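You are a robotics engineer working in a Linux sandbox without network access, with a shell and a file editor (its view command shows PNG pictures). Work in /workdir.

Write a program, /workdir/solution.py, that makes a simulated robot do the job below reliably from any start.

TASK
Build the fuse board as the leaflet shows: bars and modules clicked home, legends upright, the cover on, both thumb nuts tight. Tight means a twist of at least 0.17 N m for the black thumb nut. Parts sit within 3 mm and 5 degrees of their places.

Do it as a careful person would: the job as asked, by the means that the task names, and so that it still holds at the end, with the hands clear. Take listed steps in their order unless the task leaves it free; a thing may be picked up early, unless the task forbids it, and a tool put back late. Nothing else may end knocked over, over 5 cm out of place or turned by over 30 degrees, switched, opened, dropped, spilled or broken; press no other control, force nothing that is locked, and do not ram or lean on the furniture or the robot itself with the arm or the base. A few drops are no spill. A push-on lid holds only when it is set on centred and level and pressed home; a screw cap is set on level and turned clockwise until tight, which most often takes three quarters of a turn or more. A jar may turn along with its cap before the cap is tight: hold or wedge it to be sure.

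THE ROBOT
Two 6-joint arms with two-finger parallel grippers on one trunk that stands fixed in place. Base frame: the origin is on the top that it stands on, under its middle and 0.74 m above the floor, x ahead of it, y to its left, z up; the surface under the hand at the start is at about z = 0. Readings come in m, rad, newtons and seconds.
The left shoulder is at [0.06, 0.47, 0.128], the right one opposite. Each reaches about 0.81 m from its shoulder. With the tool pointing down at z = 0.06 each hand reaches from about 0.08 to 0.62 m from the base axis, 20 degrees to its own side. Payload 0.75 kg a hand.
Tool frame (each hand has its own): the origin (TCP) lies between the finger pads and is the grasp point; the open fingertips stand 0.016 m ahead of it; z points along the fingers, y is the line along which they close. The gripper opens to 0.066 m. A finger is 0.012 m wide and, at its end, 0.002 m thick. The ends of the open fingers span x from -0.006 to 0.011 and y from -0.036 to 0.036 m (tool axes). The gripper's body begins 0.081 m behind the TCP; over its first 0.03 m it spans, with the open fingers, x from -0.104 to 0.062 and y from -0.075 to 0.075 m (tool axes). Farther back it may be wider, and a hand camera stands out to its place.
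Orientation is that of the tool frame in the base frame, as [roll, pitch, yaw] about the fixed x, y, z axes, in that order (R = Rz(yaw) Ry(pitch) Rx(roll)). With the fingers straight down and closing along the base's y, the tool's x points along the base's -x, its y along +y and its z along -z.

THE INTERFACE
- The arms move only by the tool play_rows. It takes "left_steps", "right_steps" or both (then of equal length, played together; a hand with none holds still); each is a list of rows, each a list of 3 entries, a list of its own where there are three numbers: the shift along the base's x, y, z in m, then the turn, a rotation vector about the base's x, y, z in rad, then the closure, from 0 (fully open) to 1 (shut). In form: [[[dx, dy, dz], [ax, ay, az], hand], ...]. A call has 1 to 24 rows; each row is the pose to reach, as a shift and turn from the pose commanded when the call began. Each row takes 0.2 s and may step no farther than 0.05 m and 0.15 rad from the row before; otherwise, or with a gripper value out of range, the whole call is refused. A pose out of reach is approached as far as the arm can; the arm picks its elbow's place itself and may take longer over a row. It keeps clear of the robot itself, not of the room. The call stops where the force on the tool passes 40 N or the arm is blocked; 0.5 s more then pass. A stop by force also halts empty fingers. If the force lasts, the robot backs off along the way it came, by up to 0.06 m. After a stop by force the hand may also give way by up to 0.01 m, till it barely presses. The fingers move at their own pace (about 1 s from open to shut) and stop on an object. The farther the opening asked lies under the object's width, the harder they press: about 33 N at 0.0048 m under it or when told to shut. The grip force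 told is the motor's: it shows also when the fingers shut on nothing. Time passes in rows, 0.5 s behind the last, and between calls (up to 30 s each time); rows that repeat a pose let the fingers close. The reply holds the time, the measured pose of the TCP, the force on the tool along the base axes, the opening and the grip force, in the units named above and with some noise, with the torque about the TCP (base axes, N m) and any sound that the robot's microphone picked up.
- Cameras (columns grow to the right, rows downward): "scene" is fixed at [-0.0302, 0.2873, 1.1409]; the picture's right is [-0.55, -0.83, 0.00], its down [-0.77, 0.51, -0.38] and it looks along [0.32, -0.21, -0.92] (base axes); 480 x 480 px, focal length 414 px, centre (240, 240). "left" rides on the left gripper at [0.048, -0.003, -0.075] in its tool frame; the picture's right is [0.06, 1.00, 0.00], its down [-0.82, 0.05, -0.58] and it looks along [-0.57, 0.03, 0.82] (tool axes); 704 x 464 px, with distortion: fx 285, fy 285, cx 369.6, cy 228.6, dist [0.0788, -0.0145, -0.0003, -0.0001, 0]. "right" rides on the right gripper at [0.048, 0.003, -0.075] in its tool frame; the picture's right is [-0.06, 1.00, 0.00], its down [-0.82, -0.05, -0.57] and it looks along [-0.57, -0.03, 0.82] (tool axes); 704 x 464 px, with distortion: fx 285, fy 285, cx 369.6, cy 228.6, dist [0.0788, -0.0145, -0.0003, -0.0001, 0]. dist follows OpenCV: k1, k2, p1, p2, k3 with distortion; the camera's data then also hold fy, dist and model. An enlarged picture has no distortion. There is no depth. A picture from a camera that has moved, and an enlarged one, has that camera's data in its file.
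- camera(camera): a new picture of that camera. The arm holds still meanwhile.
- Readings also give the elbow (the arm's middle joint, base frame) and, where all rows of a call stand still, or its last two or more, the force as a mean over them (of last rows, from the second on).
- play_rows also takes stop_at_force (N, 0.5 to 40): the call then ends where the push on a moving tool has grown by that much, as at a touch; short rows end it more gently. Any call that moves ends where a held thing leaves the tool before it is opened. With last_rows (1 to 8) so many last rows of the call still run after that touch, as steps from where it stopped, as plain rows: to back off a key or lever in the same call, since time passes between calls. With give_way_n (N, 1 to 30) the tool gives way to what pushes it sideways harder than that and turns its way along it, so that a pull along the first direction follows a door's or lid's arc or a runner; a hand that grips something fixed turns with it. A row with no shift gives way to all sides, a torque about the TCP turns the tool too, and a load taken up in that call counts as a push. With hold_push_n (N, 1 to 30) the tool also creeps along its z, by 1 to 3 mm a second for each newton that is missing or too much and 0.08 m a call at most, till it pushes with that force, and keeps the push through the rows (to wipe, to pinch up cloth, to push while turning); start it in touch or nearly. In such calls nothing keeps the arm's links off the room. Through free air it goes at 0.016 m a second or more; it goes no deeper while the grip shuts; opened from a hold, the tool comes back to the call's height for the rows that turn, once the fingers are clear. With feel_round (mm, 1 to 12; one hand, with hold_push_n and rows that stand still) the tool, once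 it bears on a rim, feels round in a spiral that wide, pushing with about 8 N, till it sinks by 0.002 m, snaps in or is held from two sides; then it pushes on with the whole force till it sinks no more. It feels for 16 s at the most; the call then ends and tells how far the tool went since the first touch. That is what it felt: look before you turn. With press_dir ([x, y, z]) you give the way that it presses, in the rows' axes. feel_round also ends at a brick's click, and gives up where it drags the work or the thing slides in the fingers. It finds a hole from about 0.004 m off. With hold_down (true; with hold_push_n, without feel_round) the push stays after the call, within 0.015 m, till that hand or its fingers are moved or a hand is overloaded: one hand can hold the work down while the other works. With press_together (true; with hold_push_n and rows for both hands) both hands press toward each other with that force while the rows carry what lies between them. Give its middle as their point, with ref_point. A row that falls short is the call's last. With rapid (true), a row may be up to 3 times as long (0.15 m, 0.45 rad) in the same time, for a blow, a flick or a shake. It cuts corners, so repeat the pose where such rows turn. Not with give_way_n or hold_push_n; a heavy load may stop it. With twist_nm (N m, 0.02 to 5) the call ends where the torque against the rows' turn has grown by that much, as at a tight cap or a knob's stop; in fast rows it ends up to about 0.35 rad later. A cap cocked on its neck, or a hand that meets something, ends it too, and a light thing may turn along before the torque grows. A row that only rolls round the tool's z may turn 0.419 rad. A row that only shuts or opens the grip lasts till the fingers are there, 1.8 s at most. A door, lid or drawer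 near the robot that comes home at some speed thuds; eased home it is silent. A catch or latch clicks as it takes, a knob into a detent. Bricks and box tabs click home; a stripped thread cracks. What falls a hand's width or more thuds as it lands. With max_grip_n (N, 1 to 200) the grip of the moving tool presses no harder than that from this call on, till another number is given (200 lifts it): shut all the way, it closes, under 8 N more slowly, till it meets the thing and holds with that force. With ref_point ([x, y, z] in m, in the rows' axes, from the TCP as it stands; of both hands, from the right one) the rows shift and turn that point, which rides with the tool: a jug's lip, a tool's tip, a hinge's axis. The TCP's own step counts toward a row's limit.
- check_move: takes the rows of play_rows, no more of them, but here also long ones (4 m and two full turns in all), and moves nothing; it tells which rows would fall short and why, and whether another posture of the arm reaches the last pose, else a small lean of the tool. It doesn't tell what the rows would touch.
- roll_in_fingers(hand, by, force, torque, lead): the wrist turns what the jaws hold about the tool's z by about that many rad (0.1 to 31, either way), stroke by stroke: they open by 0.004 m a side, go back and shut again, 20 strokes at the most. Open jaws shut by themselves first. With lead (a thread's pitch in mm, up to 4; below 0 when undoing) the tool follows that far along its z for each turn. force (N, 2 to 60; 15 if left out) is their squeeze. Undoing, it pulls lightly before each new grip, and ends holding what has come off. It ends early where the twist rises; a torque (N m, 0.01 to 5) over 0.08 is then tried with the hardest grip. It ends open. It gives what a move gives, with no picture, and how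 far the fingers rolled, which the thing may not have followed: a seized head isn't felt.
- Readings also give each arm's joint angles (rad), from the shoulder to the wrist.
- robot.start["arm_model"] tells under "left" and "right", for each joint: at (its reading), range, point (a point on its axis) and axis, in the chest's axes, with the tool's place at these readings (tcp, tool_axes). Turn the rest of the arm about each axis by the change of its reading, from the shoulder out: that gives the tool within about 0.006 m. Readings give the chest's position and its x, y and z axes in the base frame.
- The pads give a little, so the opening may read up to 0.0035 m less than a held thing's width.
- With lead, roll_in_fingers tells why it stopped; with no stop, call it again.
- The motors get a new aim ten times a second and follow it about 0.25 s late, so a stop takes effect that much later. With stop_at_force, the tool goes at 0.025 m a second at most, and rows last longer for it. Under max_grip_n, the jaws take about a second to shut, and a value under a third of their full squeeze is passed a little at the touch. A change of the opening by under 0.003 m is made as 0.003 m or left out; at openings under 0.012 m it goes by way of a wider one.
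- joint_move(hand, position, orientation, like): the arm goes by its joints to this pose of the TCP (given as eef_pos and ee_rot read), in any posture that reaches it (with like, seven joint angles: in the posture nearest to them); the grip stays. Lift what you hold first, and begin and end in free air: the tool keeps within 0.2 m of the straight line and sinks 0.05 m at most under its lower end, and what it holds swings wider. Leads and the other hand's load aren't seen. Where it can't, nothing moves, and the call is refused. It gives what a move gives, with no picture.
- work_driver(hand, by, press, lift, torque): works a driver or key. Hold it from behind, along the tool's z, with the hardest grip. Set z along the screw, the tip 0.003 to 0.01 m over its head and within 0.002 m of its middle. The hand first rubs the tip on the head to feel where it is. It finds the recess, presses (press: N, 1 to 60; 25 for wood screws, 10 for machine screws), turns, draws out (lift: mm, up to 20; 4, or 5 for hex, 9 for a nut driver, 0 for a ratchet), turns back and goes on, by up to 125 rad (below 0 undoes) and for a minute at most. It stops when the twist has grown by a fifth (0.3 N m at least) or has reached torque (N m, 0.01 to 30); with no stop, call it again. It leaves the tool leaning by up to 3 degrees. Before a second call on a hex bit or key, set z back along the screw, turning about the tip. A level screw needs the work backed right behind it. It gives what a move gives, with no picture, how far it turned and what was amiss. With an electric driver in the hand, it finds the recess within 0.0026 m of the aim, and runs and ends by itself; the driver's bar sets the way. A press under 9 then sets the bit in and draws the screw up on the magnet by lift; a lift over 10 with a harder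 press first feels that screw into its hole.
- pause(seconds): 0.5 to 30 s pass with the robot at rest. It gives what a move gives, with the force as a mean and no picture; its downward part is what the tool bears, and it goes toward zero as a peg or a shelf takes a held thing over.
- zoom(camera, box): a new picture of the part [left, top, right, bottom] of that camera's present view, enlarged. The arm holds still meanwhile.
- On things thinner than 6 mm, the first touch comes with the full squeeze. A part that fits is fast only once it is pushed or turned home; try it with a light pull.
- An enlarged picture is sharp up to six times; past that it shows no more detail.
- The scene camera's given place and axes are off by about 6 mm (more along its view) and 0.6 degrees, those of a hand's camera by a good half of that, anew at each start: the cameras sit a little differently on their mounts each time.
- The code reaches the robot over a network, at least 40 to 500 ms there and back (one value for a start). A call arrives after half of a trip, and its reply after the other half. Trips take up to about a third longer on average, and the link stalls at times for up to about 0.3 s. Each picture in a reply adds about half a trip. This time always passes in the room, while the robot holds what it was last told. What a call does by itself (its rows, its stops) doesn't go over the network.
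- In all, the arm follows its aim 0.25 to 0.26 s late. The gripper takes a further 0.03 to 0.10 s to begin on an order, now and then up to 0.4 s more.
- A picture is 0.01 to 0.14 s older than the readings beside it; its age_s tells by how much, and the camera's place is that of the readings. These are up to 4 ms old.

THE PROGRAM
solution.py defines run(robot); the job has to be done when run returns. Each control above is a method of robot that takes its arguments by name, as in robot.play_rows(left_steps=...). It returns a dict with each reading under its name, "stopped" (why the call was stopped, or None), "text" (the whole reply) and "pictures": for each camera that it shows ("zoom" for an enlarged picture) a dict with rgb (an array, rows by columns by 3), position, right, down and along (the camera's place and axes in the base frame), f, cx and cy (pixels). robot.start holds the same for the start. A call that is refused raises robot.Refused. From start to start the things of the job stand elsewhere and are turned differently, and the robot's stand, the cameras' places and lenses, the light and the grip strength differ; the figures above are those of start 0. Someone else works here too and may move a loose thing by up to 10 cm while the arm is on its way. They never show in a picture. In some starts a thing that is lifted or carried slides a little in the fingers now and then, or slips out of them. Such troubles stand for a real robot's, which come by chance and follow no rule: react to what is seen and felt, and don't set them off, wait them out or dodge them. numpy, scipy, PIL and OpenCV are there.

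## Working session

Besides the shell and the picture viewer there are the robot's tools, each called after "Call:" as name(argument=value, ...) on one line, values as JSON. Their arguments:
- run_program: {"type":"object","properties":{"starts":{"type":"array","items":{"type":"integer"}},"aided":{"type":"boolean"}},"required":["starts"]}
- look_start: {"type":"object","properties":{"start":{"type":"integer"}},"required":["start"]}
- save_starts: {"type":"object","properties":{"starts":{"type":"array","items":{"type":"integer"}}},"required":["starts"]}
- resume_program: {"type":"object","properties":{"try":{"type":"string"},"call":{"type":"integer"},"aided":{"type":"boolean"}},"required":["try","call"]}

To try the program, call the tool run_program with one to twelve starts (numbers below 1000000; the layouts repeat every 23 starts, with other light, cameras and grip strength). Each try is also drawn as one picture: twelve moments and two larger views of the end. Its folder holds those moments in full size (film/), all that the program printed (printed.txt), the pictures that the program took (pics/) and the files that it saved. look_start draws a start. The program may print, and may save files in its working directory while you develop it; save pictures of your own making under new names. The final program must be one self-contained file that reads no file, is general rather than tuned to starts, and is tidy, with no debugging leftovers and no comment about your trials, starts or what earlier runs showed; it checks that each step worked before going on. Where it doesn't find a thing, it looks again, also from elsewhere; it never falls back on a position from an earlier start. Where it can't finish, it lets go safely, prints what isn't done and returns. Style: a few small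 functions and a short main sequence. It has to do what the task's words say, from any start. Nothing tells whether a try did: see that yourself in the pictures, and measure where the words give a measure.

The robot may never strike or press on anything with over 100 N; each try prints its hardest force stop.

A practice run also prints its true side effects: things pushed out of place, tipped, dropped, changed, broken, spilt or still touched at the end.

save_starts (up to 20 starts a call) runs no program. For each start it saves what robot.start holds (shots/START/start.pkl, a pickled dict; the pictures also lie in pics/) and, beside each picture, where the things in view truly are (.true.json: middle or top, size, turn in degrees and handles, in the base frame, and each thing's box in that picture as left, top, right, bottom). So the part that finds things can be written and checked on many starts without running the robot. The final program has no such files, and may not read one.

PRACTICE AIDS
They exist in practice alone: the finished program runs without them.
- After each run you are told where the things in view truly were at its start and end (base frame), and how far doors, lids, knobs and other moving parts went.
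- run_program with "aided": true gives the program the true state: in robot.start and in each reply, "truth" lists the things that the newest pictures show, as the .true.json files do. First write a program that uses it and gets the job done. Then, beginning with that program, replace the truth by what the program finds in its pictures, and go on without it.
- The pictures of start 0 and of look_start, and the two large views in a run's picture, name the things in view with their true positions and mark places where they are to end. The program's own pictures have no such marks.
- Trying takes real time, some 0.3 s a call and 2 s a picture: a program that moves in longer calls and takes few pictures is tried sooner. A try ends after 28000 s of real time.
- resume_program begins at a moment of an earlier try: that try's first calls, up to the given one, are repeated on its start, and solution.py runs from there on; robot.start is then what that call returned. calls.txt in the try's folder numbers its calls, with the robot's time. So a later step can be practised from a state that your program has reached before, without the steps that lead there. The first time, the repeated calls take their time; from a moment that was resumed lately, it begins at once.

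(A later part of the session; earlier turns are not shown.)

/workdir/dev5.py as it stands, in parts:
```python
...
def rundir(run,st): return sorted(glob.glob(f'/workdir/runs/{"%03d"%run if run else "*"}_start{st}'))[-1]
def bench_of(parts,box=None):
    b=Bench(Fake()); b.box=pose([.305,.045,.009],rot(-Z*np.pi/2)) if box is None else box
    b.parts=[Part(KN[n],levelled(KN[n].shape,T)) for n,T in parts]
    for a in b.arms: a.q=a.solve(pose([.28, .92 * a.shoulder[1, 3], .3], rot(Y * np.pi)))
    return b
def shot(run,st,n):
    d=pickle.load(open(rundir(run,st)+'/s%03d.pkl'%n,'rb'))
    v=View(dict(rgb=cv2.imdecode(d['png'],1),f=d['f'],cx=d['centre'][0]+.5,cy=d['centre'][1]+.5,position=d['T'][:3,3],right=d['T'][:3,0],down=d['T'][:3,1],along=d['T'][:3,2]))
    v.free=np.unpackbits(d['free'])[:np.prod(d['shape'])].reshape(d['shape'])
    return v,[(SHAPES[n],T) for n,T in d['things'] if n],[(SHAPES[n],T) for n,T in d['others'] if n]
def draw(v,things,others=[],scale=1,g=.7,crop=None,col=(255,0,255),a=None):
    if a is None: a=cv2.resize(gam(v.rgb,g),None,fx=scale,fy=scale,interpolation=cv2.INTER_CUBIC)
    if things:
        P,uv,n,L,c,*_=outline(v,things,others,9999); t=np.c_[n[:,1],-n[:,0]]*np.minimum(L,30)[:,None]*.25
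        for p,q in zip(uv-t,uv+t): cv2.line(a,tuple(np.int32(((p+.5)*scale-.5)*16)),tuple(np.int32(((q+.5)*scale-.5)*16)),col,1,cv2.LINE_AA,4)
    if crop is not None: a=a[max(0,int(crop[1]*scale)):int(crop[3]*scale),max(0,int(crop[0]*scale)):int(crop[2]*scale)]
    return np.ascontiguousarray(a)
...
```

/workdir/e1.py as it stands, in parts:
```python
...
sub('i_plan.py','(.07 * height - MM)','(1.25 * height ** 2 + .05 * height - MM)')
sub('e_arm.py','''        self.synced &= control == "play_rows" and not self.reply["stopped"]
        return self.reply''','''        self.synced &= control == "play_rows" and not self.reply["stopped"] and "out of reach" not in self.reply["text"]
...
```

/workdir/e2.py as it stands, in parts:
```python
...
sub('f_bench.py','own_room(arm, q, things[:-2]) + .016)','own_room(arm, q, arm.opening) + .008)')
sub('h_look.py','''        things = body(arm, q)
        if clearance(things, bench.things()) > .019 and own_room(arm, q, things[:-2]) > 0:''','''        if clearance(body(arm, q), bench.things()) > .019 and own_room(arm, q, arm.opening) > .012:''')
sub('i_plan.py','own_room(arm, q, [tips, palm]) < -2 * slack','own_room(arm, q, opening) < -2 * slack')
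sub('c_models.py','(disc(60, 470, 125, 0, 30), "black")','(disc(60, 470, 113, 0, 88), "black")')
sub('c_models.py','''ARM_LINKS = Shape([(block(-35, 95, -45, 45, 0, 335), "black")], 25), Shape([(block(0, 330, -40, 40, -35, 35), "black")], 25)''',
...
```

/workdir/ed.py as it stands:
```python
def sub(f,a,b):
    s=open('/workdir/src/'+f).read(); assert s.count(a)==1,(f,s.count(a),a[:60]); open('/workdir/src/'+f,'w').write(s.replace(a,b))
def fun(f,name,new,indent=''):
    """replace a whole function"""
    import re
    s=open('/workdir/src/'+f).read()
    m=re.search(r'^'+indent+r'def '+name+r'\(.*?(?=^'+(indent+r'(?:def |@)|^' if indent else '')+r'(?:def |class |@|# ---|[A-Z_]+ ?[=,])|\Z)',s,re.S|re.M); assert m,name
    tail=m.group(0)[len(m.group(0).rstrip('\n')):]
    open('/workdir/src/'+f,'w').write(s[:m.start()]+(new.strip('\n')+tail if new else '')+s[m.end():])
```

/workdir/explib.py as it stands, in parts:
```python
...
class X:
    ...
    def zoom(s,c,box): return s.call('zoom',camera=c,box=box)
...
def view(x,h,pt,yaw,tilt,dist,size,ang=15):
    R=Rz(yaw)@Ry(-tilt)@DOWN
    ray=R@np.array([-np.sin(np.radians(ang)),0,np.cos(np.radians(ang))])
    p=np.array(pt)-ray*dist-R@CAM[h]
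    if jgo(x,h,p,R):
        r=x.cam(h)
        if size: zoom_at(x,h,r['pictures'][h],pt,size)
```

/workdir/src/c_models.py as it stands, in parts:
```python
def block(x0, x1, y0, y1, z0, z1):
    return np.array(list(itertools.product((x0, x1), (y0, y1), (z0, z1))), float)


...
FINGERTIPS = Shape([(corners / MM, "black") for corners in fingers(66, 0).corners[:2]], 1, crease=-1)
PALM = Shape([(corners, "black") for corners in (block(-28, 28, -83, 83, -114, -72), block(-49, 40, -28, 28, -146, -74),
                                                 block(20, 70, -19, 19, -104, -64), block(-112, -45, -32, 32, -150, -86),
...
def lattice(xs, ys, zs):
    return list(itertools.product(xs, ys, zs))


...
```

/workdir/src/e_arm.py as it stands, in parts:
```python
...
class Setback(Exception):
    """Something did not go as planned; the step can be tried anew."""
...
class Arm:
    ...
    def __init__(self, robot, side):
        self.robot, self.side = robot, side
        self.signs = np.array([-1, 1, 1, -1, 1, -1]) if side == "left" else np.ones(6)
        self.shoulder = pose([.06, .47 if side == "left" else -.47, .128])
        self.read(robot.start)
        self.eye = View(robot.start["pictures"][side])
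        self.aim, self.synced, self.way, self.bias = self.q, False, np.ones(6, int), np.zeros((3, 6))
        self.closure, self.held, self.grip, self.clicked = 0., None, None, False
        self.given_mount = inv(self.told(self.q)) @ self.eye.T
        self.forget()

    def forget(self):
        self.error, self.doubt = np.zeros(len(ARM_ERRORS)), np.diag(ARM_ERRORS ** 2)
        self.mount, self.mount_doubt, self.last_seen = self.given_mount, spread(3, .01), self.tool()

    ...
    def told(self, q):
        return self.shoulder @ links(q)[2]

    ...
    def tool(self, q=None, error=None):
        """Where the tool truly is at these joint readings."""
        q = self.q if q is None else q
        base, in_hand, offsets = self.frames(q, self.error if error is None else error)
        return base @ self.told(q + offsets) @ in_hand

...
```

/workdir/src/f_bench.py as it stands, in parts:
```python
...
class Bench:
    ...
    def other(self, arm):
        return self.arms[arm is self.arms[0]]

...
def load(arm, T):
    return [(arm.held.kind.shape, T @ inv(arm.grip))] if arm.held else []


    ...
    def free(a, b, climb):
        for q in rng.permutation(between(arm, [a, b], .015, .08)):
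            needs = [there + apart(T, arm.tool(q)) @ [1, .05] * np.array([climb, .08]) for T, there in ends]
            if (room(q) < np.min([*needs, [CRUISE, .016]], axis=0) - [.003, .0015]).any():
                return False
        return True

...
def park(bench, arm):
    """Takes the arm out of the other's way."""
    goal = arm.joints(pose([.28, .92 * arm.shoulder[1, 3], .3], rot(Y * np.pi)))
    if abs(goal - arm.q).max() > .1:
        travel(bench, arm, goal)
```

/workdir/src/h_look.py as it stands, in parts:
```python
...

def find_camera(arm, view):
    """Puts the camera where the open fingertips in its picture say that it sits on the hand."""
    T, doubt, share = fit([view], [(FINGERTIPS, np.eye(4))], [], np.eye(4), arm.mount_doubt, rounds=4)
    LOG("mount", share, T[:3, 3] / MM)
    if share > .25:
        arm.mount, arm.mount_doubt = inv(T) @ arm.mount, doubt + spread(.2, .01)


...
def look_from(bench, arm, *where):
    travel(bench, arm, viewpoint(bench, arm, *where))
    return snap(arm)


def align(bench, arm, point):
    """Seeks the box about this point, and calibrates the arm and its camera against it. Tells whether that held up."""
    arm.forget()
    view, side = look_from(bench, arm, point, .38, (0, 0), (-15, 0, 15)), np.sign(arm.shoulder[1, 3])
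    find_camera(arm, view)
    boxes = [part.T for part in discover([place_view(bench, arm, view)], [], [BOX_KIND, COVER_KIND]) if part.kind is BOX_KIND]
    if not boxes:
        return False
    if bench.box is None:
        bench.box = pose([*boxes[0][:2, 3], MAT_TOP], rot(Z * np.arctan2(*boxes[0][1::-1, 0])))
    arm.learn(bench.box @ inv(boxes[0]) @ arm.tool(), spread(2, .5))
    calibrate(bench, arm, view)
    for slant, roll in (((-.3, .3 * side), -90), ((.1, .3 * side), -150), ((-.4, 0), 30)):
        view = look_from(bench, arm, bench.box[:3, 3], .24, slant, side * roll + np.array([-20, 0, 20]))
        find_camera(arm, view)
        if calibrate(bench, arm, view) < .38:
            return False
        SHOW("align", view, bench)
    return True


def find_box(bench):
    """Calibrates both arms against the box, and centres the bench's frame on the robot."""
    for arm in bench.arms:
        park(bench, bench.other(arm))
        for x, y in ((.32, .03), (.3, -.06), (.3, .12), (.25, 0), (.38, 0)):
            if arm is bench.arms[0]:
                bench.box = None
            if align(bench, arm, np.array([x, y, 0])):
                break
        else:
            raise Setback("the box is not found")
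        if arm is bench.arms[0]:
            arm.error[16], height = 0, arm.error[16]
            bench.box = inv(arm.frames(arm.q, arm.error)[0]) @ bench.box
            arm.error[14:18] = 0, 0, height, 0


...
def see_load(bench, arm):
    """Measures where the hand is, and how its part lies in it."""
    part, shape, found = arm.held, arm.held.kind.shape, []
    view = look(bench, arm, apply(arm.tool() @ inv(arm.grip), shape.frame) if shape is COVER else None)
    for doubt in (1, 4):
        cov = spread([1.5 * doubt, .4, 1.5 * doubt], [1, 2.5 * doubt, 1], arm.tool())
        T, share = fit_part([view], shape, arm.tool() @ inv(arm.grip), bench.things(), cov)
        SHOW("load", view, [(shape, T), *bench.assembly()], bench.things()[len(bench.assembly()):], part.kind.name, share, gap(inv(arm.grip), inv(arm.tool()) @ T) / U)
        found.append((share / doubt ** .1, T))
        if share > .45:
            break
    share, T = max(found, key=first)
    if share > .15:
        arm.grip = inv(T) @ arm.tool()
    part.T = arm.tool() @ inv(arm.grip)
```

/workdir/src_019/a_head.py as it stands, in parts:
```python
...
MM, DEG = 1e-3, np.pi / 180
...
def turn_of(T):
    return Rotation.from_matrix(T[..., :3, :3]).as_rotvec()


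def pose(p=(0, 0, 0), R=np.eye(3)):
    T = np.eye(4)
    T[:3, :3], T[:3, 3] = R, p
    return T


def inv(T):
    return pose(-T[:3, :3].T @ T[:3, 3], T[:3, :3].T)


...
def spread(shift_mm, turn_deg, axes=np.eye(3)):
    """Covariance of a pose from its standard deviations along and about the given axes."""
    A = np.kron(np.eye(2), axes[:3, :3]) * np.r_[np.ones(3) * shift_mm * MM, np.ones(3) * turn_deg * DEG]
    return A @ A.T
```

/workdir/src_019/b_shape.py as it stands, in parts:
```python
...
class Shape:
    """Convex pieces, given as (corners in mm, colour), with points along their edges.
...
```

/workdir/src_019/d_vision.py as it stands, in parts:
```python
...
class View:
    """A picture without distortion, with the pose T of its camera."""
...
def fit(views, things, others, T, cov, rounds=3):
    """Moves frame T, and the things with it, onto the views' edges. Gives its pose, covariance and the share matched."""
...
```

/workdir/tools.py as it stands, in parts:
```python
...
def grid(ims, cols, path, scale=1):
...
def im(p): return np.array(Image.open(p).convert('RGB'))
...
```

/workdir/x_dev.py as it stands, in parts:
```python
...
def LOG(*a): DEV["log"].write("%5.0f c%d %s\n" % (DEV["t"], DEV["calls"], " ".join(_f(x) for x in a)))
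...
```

View /workdir/v/a.png

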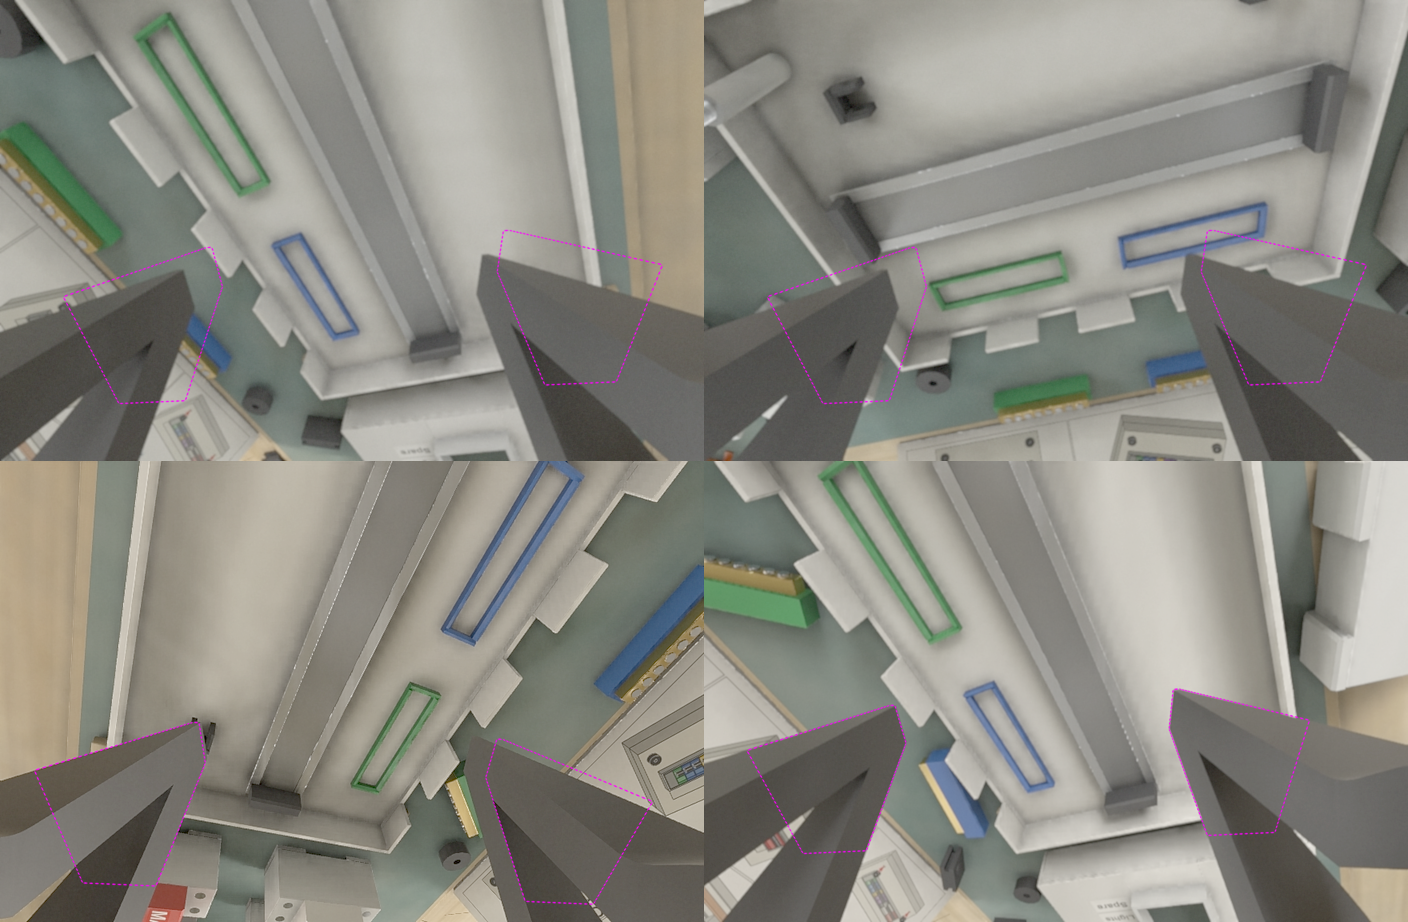

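```bash
cd /workdir && export OMP_NUM_THREADS=1 && cat > t67.py <<'E'
from dev5 import *
b=bench_of([])
def multi(views,cov,starts):
    r=[fit(views,[(FINGERTIPS,pose(np.array(s)*MM))],[],pose(np.array(s)*MM),cov) for s in starts]
    return sorted(((sh,T[:3,3]/MM) for T,_,sh in r),key=first)[::-1]
runs=[(21,s) for s in range(30,42)]+[(19,s) for s in (3,5,6,0,1,2,20)]
for run,st in runs:
  try: rundir(run,st)
  except: continue
  for k in (0,1):
    out=[]
    for n in (1,2,3):
        v,_,_=shot(run,st,n+3*k); v.T=b.arms[k].given_mount; v.free[2:-2,2:-2]=1
        t0=time.time(); r=multi([v],spread(2,.01),lattice(*[(-5,0,5)]*3))
        good=[x for x in r if np.linalg.norm(x[1]-r[0][1])<1]; other=[x for x in r if np.linalg.norm(x[1]-r[0][1])>2]
        out.append('%.2f %s n%d/%.2f'%(r[0][0],r[0][1].round(1),len(good),other[0][0] if other else 0))
    print(st,k,' | '.join(out),'%.1fs'%(time.time()-t0))
E
python t67.py
```

```text
30 0 0.39 [ 2.5  0.  -0. ] n9/0.27 | 0.39 [ 2.5  0.  -0.1] n9/0.26 | 0.37 [ 2.5  0.  -0.1] n10/0.26 1.0s
30 1 0.38 [ 0.1 -4.3  4.6] n6/0.27 | 0.36 [ 0.1 -4.3  4.5] n7/0.25 | 0.36 [ 0.1 -4.3  4.7] n7/0.26 1.0s
31 0 0.38 [-2.6 -1.5  1.8] n7/0.29 | 0.39 [-2.6 -1.5  1.6] n7/0.31 | 0.37 [-2.7 -1.5  1.9] n7/0.27 1.0s
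31 1 0.40 [ 2.5  0.9 -4.5] n2/0.39 | 0.39 [ 2.6  0.8 -4.8] n2/0.38 | 0.37 [ 2.7  0.7 -5.1] n1/0.37 0.9s
32 0 0.36 [-8.1 -2.8  3.8] n4/0.28 | 0.36 [-8.1 -2.8  3.7] n4/0.29 | 0.36 [-8.1 -2.8  3.7] n4/0.28 1.0s
32 1 0.41 [ 3.8  2.1 -2.2] n7/0.27 | 0.42 [ 3.8  2.1 -2.1] n8/0.27 | 0.40 [ 3.8  2.1 -2.1] n8/0.26 1.1s
33 0 0.38 [-1.2 -2.8 -0.3] n6/0.34 | 0.37 [-1.2 -2.8 -0.4] n8/0.33 | 0.37 [-1.1 -2.8 -0.4] n6/0.27 1.0s
33 1 0.32 [-1.5 -3.7 -5.5] n4/0.30 | 0.32 [-1.6 -3.7 -5.4] n4/0.27 | 0.30 [-1.6 -3.7 -5.1] n4/0.27 1.0s
34 0 0.33 [ 1.1  0.4 -4.7] n6/0.33 | 0.34 [ 1.2  0.4 -5. ] n5/0.29 | 0.34 [ 1.2  0.4 -5. ] n6/0.31 1.0s
34 1 0.42 [-0.8  2.3 -3.2] n9/0.25 | 0.42 [-0.7  2.3 -3.4] n10/0.27 | 0.41 [-0.7  2.3 -3.5] n8/0.25 0.9s
35 0 0.40 [ 1.6 -0.8  2.6] n5/0.33 | 0.41 [ 1.6 -0.8  2.5] n4/0.38 | 0.37 [ 1.5 -0.8  2.7] n6/0.31 1.0s
35 1 0.41 [ 2.5  0.1 -2.9] n6/0.29 | 0.41 [ 2.5  0.1 -2.9] n8/0.26 | 0.42 [ 2.5  0.1 -3. ] n7/0.26 1.0s
36 0 0.44 [-3.4  0.1  4. ] n6/0.35 | 0.45 [-3.4  0.1  3.9] n6/0.33 | 0.44 [-3.5  0.1  4.3] n6/0.32 1.0s
36 1 0.39 [ 0.5 -0.2 -0.2] n9/0.28 | 0.39 [ 0.5 -0.2 -0.3] n8/0.24 | 0.38 [ 0.4 -0.2 -0.1] n8/0.28 0.9s
37 0 0.34 [-5.2 -3.1  4.4] n5/0.27 | 0.32 [-5.2 -3.1  4.5] n6/0.30 | 0.33 [-5.2 -3.1  4.4] n7/0.27 1.0s
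37 1 0.36 [-1.   0.   0.1] n5/0.34 | 0.35 [-1.  -0.  -0.1] n4/0.34 | 0.35 [-1.  0.  0.] n4/0.34 0.9s
38 0 0.37 [-0.2 -0.6  4.7] n8/0.29 | 0.37 [-0.2 -0.6  4.6] n8/0.26 | 0.35 [-0.2 -0.6  4.6] n8/0.27 1.0s
38 1 0.39 [ 1.8  3.5 -5.2] n6/0.23 | 0.37 [ 1.8  3.5 -5.3] n6/0.23 | 0.39 [ 1.8  3.5 -5.3] n6/0.24 0.9s
39 0 0.39 [2.2 2.1 2.3] n8/0.28 | 0.41 [2.3 2.1 2. ] n8/0.28 | 0.41 [2.4 2.1 1.9] n8/0.29 1.0s
39 1 0.35 [ 2.5  0.7 -4.6] n1/0.34 | 0.33 [ 1.7  1.2 -2.6] n8/0.26 | 0.35 [ 2.6  0.6 -4.9] n1/0.35 0.9s
40 0 0.41 [-1.9 -0.8 -1.4] n7/0.29 | 0.42 [-1.9 -0.8 -1.4] n8/0.28 | 0.42 [-1.9 -0.8 -1.4] n6/0.32 0.9s
40 1 0.39 [ 4.   1.5 -1. ] n8/0.25 | 0.40 [ 4.   1.5 -1. ] n8/0.26 | 0.39 [ 4.   1.5 -0.8] n7/0.26 1.0s
41 0 0.38 [ 0.2 -0.  -2.4] n10/0.30 | 0.40 [ 0.2 -0.  -2.6] n10/0.30 | 0.38 [ 0.2 -0.  -2.6] n10/0.25 1.1s
41 1 0.34 [-1.2  4.3 -2.3] n3/0.33 | 0.35 [-0.1  3.5 -4.9] n5/0.33 | 0.34 [-0.1  3.5 -4.8] n4/0.34 1.0s
3 0 0.40 [1.3 3.3 1.5] n9/0.29 | 0.41 [1.3 3.3 1.5] n8/0.28 | 0.41 [1.3 3.3 1.5] n8/0.30 1.0sTraceback (most recent call last):
  File "/workdir/t67.py", line 13, in <module>
    v,_,_=shot(run,st,n+3*k); v.T=b.arms[k].given_mount; v.free[2:-2,2:-2]=1
          ~~~~^^^^^^^^^^^^^^
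  File "/workdir/dev5.py", line 19, in shot
    d=pickle.load(open(rundir(run,st)+'/s%03d.pkl'%n,'rb'))
                  ~~~~^^^^^^^^^^^^^^^^^^^^^^^^^^^^^^^^^^^^
FileNotFoundError: [Errno 2] No such file or directory: '/workdir/runs/019_start3/s004.pkl'
```

```bash
cd /workdir && export OMP_NUM_THREADS=1 && cat > t67.py <<'E'
from dev5 import *
b=bench_of([])
BACK=[(Shape([(block(-900,900,-900,900,200,210),"white")],900),np.eye(4))]
def multi(views,cov,starts):
    r=[fit(views,[(FINGERTIPS,pose(np.array(s)*MM))],BACK,pose(np.array(s)*MM),cov) for s in starts]
    return sorted(((sh,T[:3,3]/MM) for T,_,sh in r),key=first)[::-1]
import json
def first_view(run,st,k):
    fs=sorted(glob.glob(rundir(run,st)+'/pics/*zoom.json')); f=fs[4*k]; d=json.load(open(f)); d['rgb']=im(f[:-5]+'.png')
    return View(d)
runs=[(21,s) for s in range(30,42)]
for run,st in runs:
  for k in (0,1):
    out=[]
    for n in (0,1,3):
        v=shot(run,st,n+3*k)[0] if n else first_view(run,st,k); v.T=b.arms[k].given_mount; v.free[2:-2,2:-2]=1
        t0=time.time(); r=multi([v],spread(2.5,.01),lattice(*[(-5,0,5)]*3))
        good=[x for x in r if np.linalg.norm(x[1]-r[0][1])<1]; other=[x for x in r if np.linalg.norm(x[1]-r[0][1])>2]
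        out.append('%.2f %s n%d/%.2f'%(r[0][0],r[0][1].round(1),len(good),other[0][0] if other else 0))
    print(st,k,' | '.join(out),'%.1fs'%(time.time()-t0))
E
python t67.py
```

```text
30 0 0.26 [ 2.5  0.  -0.2] n5/0.24 | 0.36 [ 2.5  0.  -0.2] n23/0.22 | 0.35 [ 2.5  0.  -0.2] n22/0.18 1.2s
30 1 0.32 [ 0.1 -4.3  4.6] n12/0.23 | 0.41 [ 0.1 -4.3  4.6] n15/0.27 | 0.33 [ 0.1 -4.3  4.6] n13/0.24 1.1s
31 0 0.30 [-2.6 -1.5  1.8] n18/0.28 | 0.36 [-2.6 -1.5  1.7] n22/0.25 | 0.37 [-2.6 -1.5  1.8] n24/0.24 1.2s
31 1 0.30 [ 1.7  1.4 -2.1] n13/0.30 | 0.35 [ 1.7  1.4 -1.9] n21/0.33 | 0.33 [ 1.8  1.4 -2. ] n21/0.29 1.2s
32 0 0.29 [-4.6 -0.4 -7.7] n5/0.28 | 0.40 [ -1.1  -2.8 -15.1] n1/0.31 | 0.34 [-8.2 -2.8  3.9] n9/0.27 1.2s
32 1 0.36 [ 3.8  2.1 -2.1] n18/0.19 | 0.41 [ 3.8  2.1 -2.2] n19/0.21 | 0.33 [ 3.8  2.1 -2.1] n17/0.17 1.1s
33 0 0.30 [  2.1  -0.1 -12.1] n1/0.29 | 0.37 [-1.2 -2.8 -0.3] n20/0.29 | 0.39 [-1.1 -2.8 -0.5] n21/0.26 1.3s
33 1 0.24 [-1.4 -3.7 -4.8] n10/0.22 | 0.32 [-1.5 -3.7 -5.5] n14/0.21 | 0.28 [-1.6 -3.7 -5.3] n13/0.24 1.2s
34 0 0.28 [ 1.2  0.3 -4.6] n18/0.20 | 0.34 [ 1.1  0.4 -4.8] n18/0.32 | 0.36 [ 1.2  0.4 -4.8] n23/0.20 1.1s
34 1 0.41 [-0.7  2.3 -3.4] n19/0.23 | 0.43 [-0.7  2.3 -3.4] n22/0.20 | 0.44 [-0.7  2.3 -3.4] n20/0.27 1.1s
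35 0 0.32 [ 1.6 -0.8  2.6] n19/0.27 | 0.32 [ 1.6 -0.8  2.5] n18/0.26 | 0.34 [ 1.5 -0.9  2.5] n21/0.27 1.2s
35 1 0.35 [ 2.5  0.1 -3. ] n21/0.20 | 0.42 [ 2.5  0.1 -3. ] n25/0.21 | 0.39 [ 2.5  0.1 -3. ] n23/0.21 1.3s
36 0 0.36 [-3.4  0.1  4.1] n16/0.26 | 0.41 [-3.4  0.1  4.1] n18/0.30 | 0.44 [-3.4  0.1  4.1] n19/0.29 1.1s
36 1 0.35 [ 0.4 -0.2 -0.1] n26/0.27 | 0.39 [ 0.4 -0.2 -0.2] n27/0.00 | 0.40 [ 0.4 -0.2 -0.1] n27/0.00 1.1s
37 0 0.34 [-5.2 -3.2  4.4] n10/0.30 | 0.32 [-5.2 -3.1  4.5] n11/0.26 | 0.37 [-5.2 -3.1  4.3] n12/0.29 1.1s
37 1 0.32 [-1.  -0.   0.2] n22/0.28 | 0.34 [-1.  -0.   0.1] n26/0.31 | 0.34 [-1.  -0.   0.1] n24/0.30 1.0s
38 0 0.28 [ 3.1  1.9 -7.7] n6/0.28 | 0.37 [-0.2 -0.6  4.7] n18/0.28 | 0.36 [-0.2 -0.6  4.6] n19/0.25 1.1s
38 1 0.31 [ 1.7  3.5 -5.3] n10/0.24 | 0.40 [ 1.8  3.5 -5.3] n15/0.23 | 0.40 [ 1.8  3.5 -5.3] n16/0.20 1.1s
39 0 0.26 [2.4 2.1 1.9] n9/0.26 | 0.34 [2.3 2.1 2.1] n15/0.27 | 0.38 [2.3 2.1 2. ] n21/0.18 1.1s
39 1 0.31 [ 1.6  1.2 -2. ] n18/0.30 | 0.31 [0.7 0.4 0.9] n7/0.29 | 0.34 [ 1.6  1.3 -2.4] n23/0.29 1.8s
40 0 0.41 [-1.9 -0.8 -1.5] n22/0.20 | 0.39 [-1.9 -0.8 -1.5] n22/0.28 | 0.42 [-1.9 -0.8 -1.5] n21/0.28 1.1s
40 1 0.34 [ 3.9  1.4 -0.7] n18/0.20 | 0.36 [ 4.   1.5 -0.9] n15/0.22 | 0.34 [ 4.   1.5 -0.9] n18/0.20 1.2s
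41 0 0.34 [ 0.2 -0.  -2.5] n24/0.22 | 0.38 [ 0.2 -0.  -2.5] n26/0.12 | 0.42 [ 0.2 -0.  -2.5] n26/0.17 1.1s
41 1 0.30 [-0.3  3.6 -5.8] n13/0.28 | 0.34 [-1.2  4.3 -2.3] n3/0.33 | 0.31 [-0.1  3.5 -4.9] n14/0.29 1.2s
```

```bash
cd /workdir && export OMP_NUM_THREADS=1 && cat > t68.py <<'E'
from dev5 import *
b=bench_of([])
BACK=[(Shape([(block(-900,900,-900,900,200,210),"white")],900),np.eye(4))]
import json
def first_view(run,st,k):
    fs=sorted(glob.glob(rundir(run,st)+'/pics/*zoom.json')); f=fs[4*k]; d=json.load(open(f)); d['rgb']=im(f[:-5]+'.png')
    return View(d)
pics=[]
for run,st in [(21,s) for s in range(30,42)]:
  for k in (0,1):
    vs=[shot(run,st,n+3*k)[0] if n else first_view(run,st,k) for n in range(4)]
    v=vs[0]; v.T=b.arms[k].given_mount; out=[]
    I=np.max([w.image for w in vs],axis=0)
    for mode in (0,1):
        v.image=I if mode==0 else I.clip(.6*np.percentile(I,80),None)
        starts=[pose(np.array(s)*MM) for s in lattice(*[(-5,0,5)]*3)]
        r=sorted(((sh,T[:3,3]/MM) for T,_,sh in (fit([v],[(FINGERTIPS,T)],BACK,T,spread(2.5,.01)) for T in starts)),key=first)[::-1]
        good=[x for x in r if np.linalg.norm(x[1]-r[0][1])<1]; other=[x for x in r if np.linalg.norm(x[1]-r[0][1])>2]
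        out.append('%.2f %s n%d/%.2f'%(r[0][0],r[0][1].round(1),len(good),other[0][0] if other else 0))
    print(st,k,' | '.join(out))
    if (st,k) in ((31,1),(32,0),(39,1),(41,1)):
        v.rgb=(I-14).clip(0,255).astype(np.uint8); pics.append(draw(v,[(FINGERTIPS,pose(r[0][1]*MM))],BACK,1.5,.7,crop=(30,180,674,464)))
grid(pics,2,'v/a.png',.8)
E
python t68.py
```

```text
30 0 0.46 [ 2.5  0.  -0.2] n27/0.00 | 0.34 [2.4 0.  0.2] n24/0.13
30 1 0.45 [ 0.1 -4.3  4.5] n17/0.25 | 0.38 [ 0.  -4.3  5.2] n19/0.17
31 0 0.44 [-2.7 -1.5  1.8] n23/0.28 | 0.29 [-2.8 -1.5  2.3] n24/0.15
31 1 0.40 [ 1.8  1.4 -2.1] n22/0.34 | 0.24 [ 1.6  1.5 -1.8] n20/0.19
32 0 0.42 [-8.2 -2.8  3.9] n13/0.30 | 0.33 [-8.2 -2.8  4.4] n13/0.19
32 1 0.46 [ 3.8  2.1 -2.1] n23/0.21 | 0.36 [ 3.7  2.1 -1.7] n23/0.09
33 0 0.42 [-1.1 -2.8 -0.4] n23/0.29 | 0.33 [-1.2 -2.8  0. ] n23/0.13
33 1 0.37 [-1.5 -3.7 -5.4] n17/0.32 | 0.28 [-1.7 -3.7 -4.6] n18/0.25
34 0 0.40 [ 1.2  0.4 -4.9] n24/0.22 | 0.22 [ 1.1  0.4 -4.2] n18/0.16
34 1 0.48 [-0.7  2.3 -3.4] n21/0.26 | 0.38 [-0.8  2.4 -3. ] n24/0.11
35 0 0.43 [ 1.6 -0.8  2.6] n22/0.21 | 0.37 [ 1.5 -0.8  3. ] n24/0.18
35 1 0.47 [ 2.6  0.1 -3. ] n27/0.00 | 0.38 [ 2.5  0.1 -2.6] n27/0.00
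36 0 0.47 [-3.4  0.1  4.1] n21/0.28 | 0.36 [-3.5  0.1  4.5] n24/0.19
36 1 0.46 [ 0.4 -0.2 -0.2] n27/0.00 | 0.37 [ 0.4 -0.2  0.3] n27/0.00
37 0 0.40 [-5.2 -3.2  4.4] n13/0.34 | 0.26 [-5.3 -3.1  4.8] n13/0.25
37 1 0.41 [-1. -0. -0.] n26/0.34 | 0.32 [-1.2  0.   0.8] n27/0.00
38 0 0.45 [-0.2 -0.6  4.7] n23/0.30 | 0.31 [-0.3 -0.6  5.1] n24/0.25
38 1 0.46 [ 1.8  3.5 -5.4] n19/0.22 | 0.36 [ 1.7  3.5 -4.9] n21/0.17
39 0 0.44 [2.3 2.1 2.1] n22/0.20 | 0.27 [2.3 2.1 2.3] n21/0.09
39 1 0.37 [ 1.7  1.2 -2.1] n23/0.33 | 0.28 [ 1.6  1.3 -1.9] n26/0.13
40 0 0.47 [-1.9 -0.8 -1.5] n23/0.31 | 0.33 [-1.9 -0.8 -1.2] n23/0.12
40 1 0.46 [ 4.   1.5 -0.9] n22/0.21 | 0.34 [ 3.9  1.5 -0.6] n21/0.11
41 0 0.46 [ 0.2 -0.  -2.5] n27/0.00 | 0.32 [ 0.1  0.  -2.1] n26/0.11
41 1 0.36 [-1.1  4.3 -2.5] n1/0.35 | 0.28 [-1.1  4.2 -2.4] n5/0.28
```

View /workdir/v/a.png

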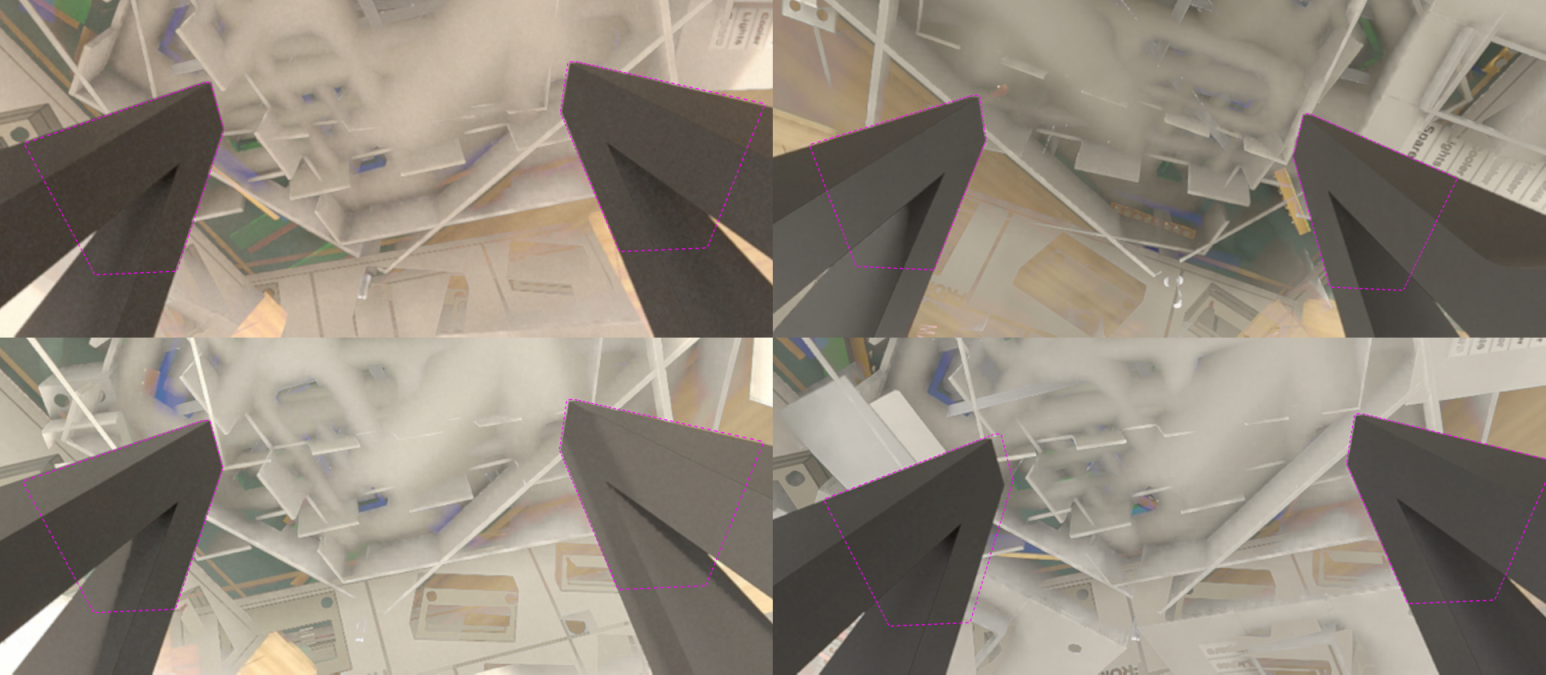

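```bash
cd /workdir && export OMP_NUM_THREADS=1 && sed -i 's/v.image=I if mode==0 else .*/v.image=I/; s/spread(2.5,.01)/spread(2.5,(.5,1)[mode])/; s/(sh,T\[:3,3\]\/MM) for T/(sh,apply(T,PAD)\/MM-PAD\/MM,turn_of(T)\/DEG) for T/; s/%s n%d\/%.2f.%(r\[0\]\[0\],r\[0\]\[1\].round(1),/%s %s n%d\/%.2f'"'"'%(r[0][0],r[0][1].round(1),r[0][2].round(1),/' t68.py && python t68.py
```

```text
30 0 0.46 [ 2.5  0.1 -0.2] [ 0.2 -0.1  0.1] n23/0.34 | 0.46 [ 2.5  0.1 -0.2] [ 0.2 -0.1  0.2] n23/0.34
30 1 0.46 [ 0.1 -4.3  4.5] [-0.   0.1  0.1] n17/0.37 | 0.46 [ 0.1 -4.3  4.5] [-0.   0.1  0.1] n16/0.37
31 0 0.46 [-2.7 -1.5  1.8] [-0.3 -0.3 -0. ] n24/0.39 | 0.46 [-2.7 -1.5  1.8] [-0.3 -0.3 -0. ] n24/0.39
31 1 0.48 [ 1.8  1.6 -2.2] [-0.2  0.2  0.2] n23/0.36 | 0.48 [ 1.8  1.6 -2.2] [-0.2  0.2  0.2] n21/0.36
32 0 0.46 [-8.2 -2.9  4. ] [ 0.3 -0.2 -0.1] n11/0.40 | 0.46 [-8.2 -2.9  4. ] [ 0.3 -0.2 -0. ] n10/0.40
32 1 0.46 [ 3.8  2.1 -2.1] [-0.   0.1 -0. ] n20/0.33 | 0.46 [ 3.8  2.1 -2.1] [-0.   0.1 -0. ] n19/0.32
33 0 0.47 [-1.2 -2.9 -0.3] [ 0.4  0.1 -0. ] n21/0.33 | 0.47 [-1.2 -2.9 -0.3] [ 0.4  0.1 -0. ] n22/0.40
33 1 0.47 [-1.7 -3.5 -5.2] [ 0.2 -0.5  0.5] n19/0.31 | 0.47 [-1.7 -3.5 -5.2] [ 0.3 -0.6  0.5] n16/0.33
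34 0 0.46 [ 1.1  0.2 -4.8] [-0.2 -0.1 -0.4] n20/0.33 | 0.46 [ 1.1  0.2 -4.8] [-0.1 -0.1 -0.4] n19/0.34
34 1 0.49 [-0.8  2.3 -3.5] [-0.1 -0.2 -0.1] n21/0.32 | 0.49 [-0.8  2.3 -3.4] [-0.1 -0.2 -0. ] n21/0.32
35 0 0.47 [ 1.6 -0.9  2.6] [-0.   0.2 -0.2] n22/0.39 | 0.47 [ 1.6 -0.9  2.6] [-0.   0.3 -0.2] n22/0.39
35 1 0.48 [ 2.6  0.1 -3. ] [0.3 0.  0.1] n24/0.33 | 0.48 [ 2.5  0.1 -3. ] [0.3 0.  0.1] n23/0.33
36 0 0.48 [-3.4  0.1  4.2] [-0.2  0.1 -0.1] n19/0.40 | 0.48 [-3.4  0.1  4.2] [-0.2  0.1 -0.1] n18/0.40
36 1 0.48 [ 0.5 -0.1 -0.2] [-0.2  0.2  0. ] n27/0.00 | 0.48 [ 0.5 -0.2 -0.2] [-0.2  0.2 -0. ] n27/0.00
37 0 0.47 [-5.2 -3.3  4.4] [ 0.2  0.2 -0.2] n13/0.40 | 0.47 [-5.2 -3.3  4.4] [ 0.2  0.2 -0.2] n13/0.40
37 1 0.47 [-1.  -0.1  0. ] [ 0.2 -0.1 -0.2] n27/0.00 | 0.47 [-1.  -0.1  0.1] [ 0.2 -0.1 -0.2] n27/0.00
38 0 0.47 [-0.2 -0.7  4.7] [ 0.   0.1 -0.2] n21/0.40 | 0.47 [-0.2 -0.7  4.7] [-0.   0.1 -0.2] n19/0.40
38 1 0.49 [ 1.9  3.4 -5.4] [-0.3  0.4 -0.2] n15/0.36 | 0.49 [ 1.9  3.4 -5.4] [-0.3  0.4 -0.2] n14/0.34
39 0 0.45 [2.3 2.  2.1] [-0.1  0.  -0.1] n20/0.39 | 0.44 [2.3 2.  2.1] [-0.1 -0.  -0.1] n20/0.39
39 1 0.47 [ 1.7  1.4 -2.2] [-0.3 -0.   0.2] n25/0.31 | 0.47 [ 1.7  1.4 -2.2] [-0.3 -0.   0.2] n24/0.31
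40 0 0.48 [-1.9 -0.7 -1.5] [ 0.1 -0.1  0.1] n24/0.22 | 0.48 [-1.9 -0.7 -1.5] [ 0.1 -0.1  0.1] n24/0.23
40 1 0.47 [ 3.9  1.5 -0.9] [-0.4 -0.1 -0.1] n22/0.34 | 0.47 [ 3.9  1.4 -0.9] [-0.4 -0.1 -0.1] n21/0.33
41 0 0.48 [ 0.2 -0.1 -2.5] [-0.1  0.1 -0.2] n27/0.00 | 0.48 [ 0.2 -0.1 -2.5] [-0.1  0.1 -0.2] n26/0.31
41 1 0.49 [-0.2  3.3 -5.2] [-0.  -0.1 -0.5] n14/0.36 | 0.49 [-0.2  3.3 -5.2] [-0.1 -0.1 -0.5] n14/0.34
```

```bash
cd /workdir && export OMP_NUM_THREADS=1 && cp -r src src_021 && python - <<'E'
from ed import *
sub('c_models.py','PALM = Shape(','BACKDROP = Shape([(block(-900, 900, -900, 900, 200, 210), "white")], 900)\nPALM = Shape(')
fun('h_look.py','find_camera','')
sub('h_look.py','def align(bench, arm, point):','''def find_camera(bench, arm):
    """Finds how the camera sits on the hand by the open fingertips: they are what stays dark from view to view."""
    rolls = np.sign(arm.shoulder[1, 3]) * np.array([[30], [-30], [-90], [-150]]) + [-20, 0, 20]
    views = [look_from(bench, arm, bench.rng.normal([.3, .03, 0], [.02, .02, 0]), .28, (0, 0), some) for some in rolls]
    views[0].image = np.max([view.image for view in views], axis=0)
    fits = [fit(views[:1], [(FINGERTIPS, T)], [(BACKDROP, T)], T, spread(2.5, .5))
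            for T in map(pose, MM * np.array(lattice(*[(-6, 0, 6)] * 3)))]
    T, _, share = max(fits, key=itemgetter(2))
    LOG("mount", share, T[:3, 3] / MM, turn_of(T) / DEG)
    if share < .41:
        raise Setback(f"the {arm.side} camera does not show the fingertips well")
    arm.mount = inv(T) @ arm.mount


def align(bench, arm, point):''')
sub('h_look.py','''    find_camera(arm, view)
    boxes''','''    boxes''')
sub('h_look.py','''        find_camera(arm, view)
        if calibrate''','''        if calibrate''')
sub('h_look.py','calibrates the arm and its camera against it','calibrates the arm against it')
sub('h_look.py','''        park(bench, bench.other(arm))
        for x, y in ((.32, .03)''','''        park(bench, bench.other(arm))
        find_camera(bench, arm)
        for x, y in ((.32, .03)''')
sub('h_look.py','cov = spread([1.5 * doubt, .4, 1.5 * doubt]','cov = spread([1.5 * doubt, .4 * doubt, 1.5 * doubt]')
sub('e_arm.py','self.given_mount = inv(self.told(self.q)) @ self.eye.T','self.mount = inv(self.told(self.q)) @ self.eye.T')
sub('e_arm.py','self.mount, self.mount_doubt, self.last_seen = self.given_mount, spread(3, .01), self.tool()','self.last_seen = self.tool()')
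E
sed -n '/===== 7/,/===== 10/p' runs/021_start35/log.txt | grep -v "force \|None  stops\|REPLY.*eef_pos\|=> \|search$\|above\|at grasp" | cut -c1-150 | tail -n +1 | grep -n "" | sed -n '1,200p' | cut -d: -f2- | grep -v " cal \| part " | tail -62
```

```text
  931 c332 #125 load thumb nut 0.68 [-1.2 0.08 -2.1 -0.39 -0.41 0.01]
  935 c334 down [1.00 -1.1 -0.21 0.19 -0.09 -0.10]
  939 c337 pick red main switch left 32.3 [0.00 0.00 57.5] [-0.87 0.00 -0.50] 0.06
  950 c340 SETBACK the hand has no room at the red main switch
  953 c342 pick red main switch right 10.3 [7.0 0.00 62.5] [-0.98 0.00 0.17] 0.06
  983 c349 width 44.4 45.0
  984 c350 hand over [293.8 -14.0 104.3] [0.00 0.00 55.0] [0.00 -0.00 -1.0]
  988 c351 #129 load red main switch 0.57 [-1.4 -0.37 -0.87 -0.50 0.63 -0.37]
 1001 c356 width 35.2 35.5
 1016 c361 #134 load red main switch 0.40 [-0.23 -0.18 0.25 0.11 -0.12 0.08]
 1016 c361 #135 load red main switch 0.40 [-0.23 -0.19 0.25 0.12 -0.12 0.08]
 1019 c362 #136 load red main switch 0.37 [-0.03 -0.04 0.05 0.05 -0.03 -0.04]
 1019 c362 #137 load red main switch 0.37 [-0.02 -0.04 0.04 0.05 -0.03 -0.04]
 1022 c364 peck [2.1 0.20 3.2] [-0.06 -1.8 3.2 -0.39 -0.22 -0.37] [-0.40 -0.10 12.6]
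 1026 c367 peck [2.0 0.13 3.2] [-0.06 -1.9 3.2 -0.39 -0.22 -0.14] [-1.4 -0.30 12.9]
 1030 c370 peck [2.0 0.40 3.4] [-0.37 -2.0 3.4 -0.19 -0.20 -0.01] [-0.40 -0.90 13.0]
 1032 c372 #138 load red main switch 0.36 [1.1 0.03 -0.04 -0.03 1.2 -0.06]
 1032 c372 #139 load red main switch 0.36 [1.1 0.03 -0.04 -0.03 1.2 -0.06]
 1036 c374 REPLY play_rows None snap 
 1036 c374 peck [2.9 0.61 1.0] [-0.50 -2.7 1.0 -0.40 -0.21 -0.27] [0.40 -1.0 8.4]
 1040 c377 ===== 8 white trip switch 1974
 1040 c377 pick white trip switch right 30.0 [7.0 0.00 57.5] [-0.87 0.00 -0.50] 0.05
 1062 c384 width 44.4 45.0
 1063 c385 set down [472.0 -20.0 9.0] 60.0
 1078 c388 #142 load white trip switch 0.51 [0.35 -0.59 -0.54 0.61 -0.49 0.32]
 1082 c390 down [0.76 -0.31 -1.1 0.29 0.49 -0.47]
 1086 c393 pick white trip switch right 30.0 [0.00 0.00 60.0] [-0.50 0.00 -0.87] 0.06
 1103 c399 width 44.4 45.0
 1108 c401 #145 load white trip switch 0.44 [0.24 0.84 -0.84 -0.80 0.41 0.13]
 1108 c401 #146 load white trip switch 0.44 [0.25 0.79 -0.78 -0.75 0.44 0.13]
 1111 c402 #147 load white trip switch 0.40 [0.14 -0.73 0.91 0.79 0.57 0.03]
 1111 c402 #148 load white trip switch 0.40 [0.14 -0.73 0.91 0.79 0.57 0.03]
 1114 c404 peck [1.3 5.3 4.5] [5.2 -0.99 4.5 0.36 -0.37 -0.34] [-3.5 -9.4 8.6]
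 1118 c407 peck [0.54 5.2 4.8] [5.1 0.31 4.8 0.57 -0.12 -0.41] [0.30 -4.0 12.4]
 1122 c410 peck [1.2 1.4 0.41] [1.3 -1.0 0.41 -0.16 -0.09 -0.20] [-1.4 -5.6 5.3]
 1125 c411 REPLY play_rows None snap 
 1126 c412 pushed 16 [0.28 1.2 -0.34 0.25 0.10 -0.21] True
 1130 c415 ===== 9 black breaker 2159
 1130 c415 pick black breaker right 20.0 [3.5 0.00 57.5] [-0.34 0.00 -0.94] 0.06
 1144 c420 width 44.0 45.0
 1150 c422 #151 load black breaker 0.51 [0.95 0.96 -1.0 -1.0 0.32 -0.14]
 1152 c423 #152 load black breaker 0.50 [0.03 0.00 -0.06 0.00 0.01 0.00]
 1156 c425 peck [1.1 2.2 5.2] [2.2 -0.98 5.2 0.19 -0.22 0.20] [-0.10 -3.9 11.6]
 1160 c428 peck [1.0 2.2 5.2] [2.1 -0.91 5.2 0.46 -0.33 0.15] [-1.1 -5.3 12.8]
 1164 c431 peck [0.81 1.6 5.0] [1.6 -0.71 5.0 0.36 -0.12 0.13] [0.30 -4.1 14.8]
 1166 c433 #153 load black breaker 0.50 [1.3 0.19 -0.53 -0.21 1.3 0.02]
 1169 c435 peck [1.3 2.8 5.3] [2.8 -1.1 5.3 0.30 -0.19 0.23] [0.40 -6.0 13.2]
 1172 c438 peck [0.47 0.17 4.6] [-0.15 -0.38 4.6 0.50 -0.10 -0.13] [-0.70 -4.4 11.7]
 1176 c440 pushed 16 [0.36 0.70 4.9 0.45 -0.19 -0.09] False
 1180 c442 pushed 24 [0.13 0.96 4.2 0.54 -0.19 0.01] False
 1184 c444 pushed 31 [-0.54 0.86 4.7 0.50 -0.03 0.03] False
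 1188 c447 pushed 37 [-0.19 -0.02 3.4 0.35 0.13 0.02] False
 1189 c448 #154 load black breaker 0.50 [0.26 -0.18 -0.29 0.15 0.27 -0.11]
 1193 c450 peck [0.39 1.4 5.1] [1.3 -0.15 5.1 0.30 -0.10 0.32] [-0.70 -4.8 14.1]
 1197 c453 peck [0.53 0.27 4.5] [0.25 0.44 4.5 0.35 -0.03 0.14] [-1.5 -7.6 13.9]
 1201 c455 pushed 16 [-0.49 1.3 4.5 0.42 0.04 0.30] False
 1205 c457 pushed 24 [-0.08 1.7 4.6 0.40 -0.01 0.33] False
 1208 c459 pushed 31 [-0.63 1.1 3.3 0.32 0.13 0.19] False
 1211 c460 REPLY play_rows None snap 
 1213 c461 pushed 40 [1.6 16.7 25.5 2.6 -0.52 0.52] True
 1214 c462 REPLY play_rows None pop 
 1217 c464 ===== 10 purple breaker 2481
```

```bash
cd /workdir && grep -n "c459\|c460\|c461\|c462\|c463\|c464\|c465" runs/021_start35/log.txt | cut -c1-330; grep -h "pop\|thud\|crack" runs/02*/log.txt runs/019*/log.txt | cut -c1-120 | head -20; echo; for s in 30 31 32 33 35 36 37 38 39 40 41; do echo "$s: $(awk '/===== 4/,/===== 17/' runs/021_start$s/log.txt | grep 'peck\|pushed.*e$\|=====' | awk '{ if ($3=="=====") {printf " %d/%s",n,f; n=0; f="-"} else if ($3=="peck") n++; else if ($NF=="True") f=$4 }')"; done
```

```text
449: 1208 c459 pushed 31 [-0.63 1.1 3.3 0.32 0.13 0.19] False
450: 1211 c460 REPLY play_rows None snap 
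451: 1211 c460 force [-0.10 -1.8 39.2]
452: 1213 c461 pushed 40 [1.6 16.7 25.5 2.6 -0.52 0.52] True
453: 1214 c462 REPLY play_rows None pop 
454: 1217 c464 ===== 10 purple breaker 2481
455: 1217 c464 pick purple breaker right 10.0 [0.00 0.00 57.5] [-0.17 0.00 -0.98] 0.06
456: 1219 c465 REPLY play_rows None  right hand out of reach, approached as far as the arm can: row 2 (row 2: the arm is stretched; short by 0.018 m and 0.052 rad)
457: 1219 c465 SETBACK the right arm fell short: out of reach
 1214 c462 REPLY play_rows None pop 

30:  0/ 1/24 1/16 1/- 4/- 4/24 2/31 3/24 3/- 3/24 1/24 1/16 1/24 4/31
31:  0/ 1/16 1/24 4/- 2/31 1/24 7/16 7/16 2/24 8/24 2/24 1/31 2/31 1/24
32:  0/ 30/- 5/16 1/- 2/24 1/24 4/31 1/24 1/16 1/24 5/16 1/16 2/16 2/24
33:  0/ 1/16 4/31 2/- 3/31 22/24 8/31 96/- 1/31 3/24 5/24 11/24 9/40 11/44
35:  0/ 1/24 1/24 1/- 4/- 3/16 7/40 2/24 1/16 1/24 2/16 1/16 2/16 3/16
36:  0/ 1/24 1/16 1/- 18/24 1/24 4/31 1/31 6/24 1/16 3/24 1/24 1/16 2/37
37:  0/ 1/24 3/31 1/- 4/24 1/24 9/31 2/16 2/16 3/24 1/24 1/16 2/31 1/24
38:  0/ 1/24 1/16 1/- 3/24 1/24 3/24 13/16 2/16 2/31 2/16 1/16 3/16 1/16
39:  0/ 1/16 7/31 1/- 1/16 1/16 7/16 2/31 1/16 1/24 2/31 5/16 1/16 2/31
40:  0/ 1/24 1/24 1/- 2/24 1/24 3/24 6/16 1/16 2/16 2/16 1/24 4/24 1/31
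41:  0/ 1/24 1/16 11/- 2/24 2/24 10/16 4/37 2/24 1/31 1/37 2/16 1/16 1/24
```

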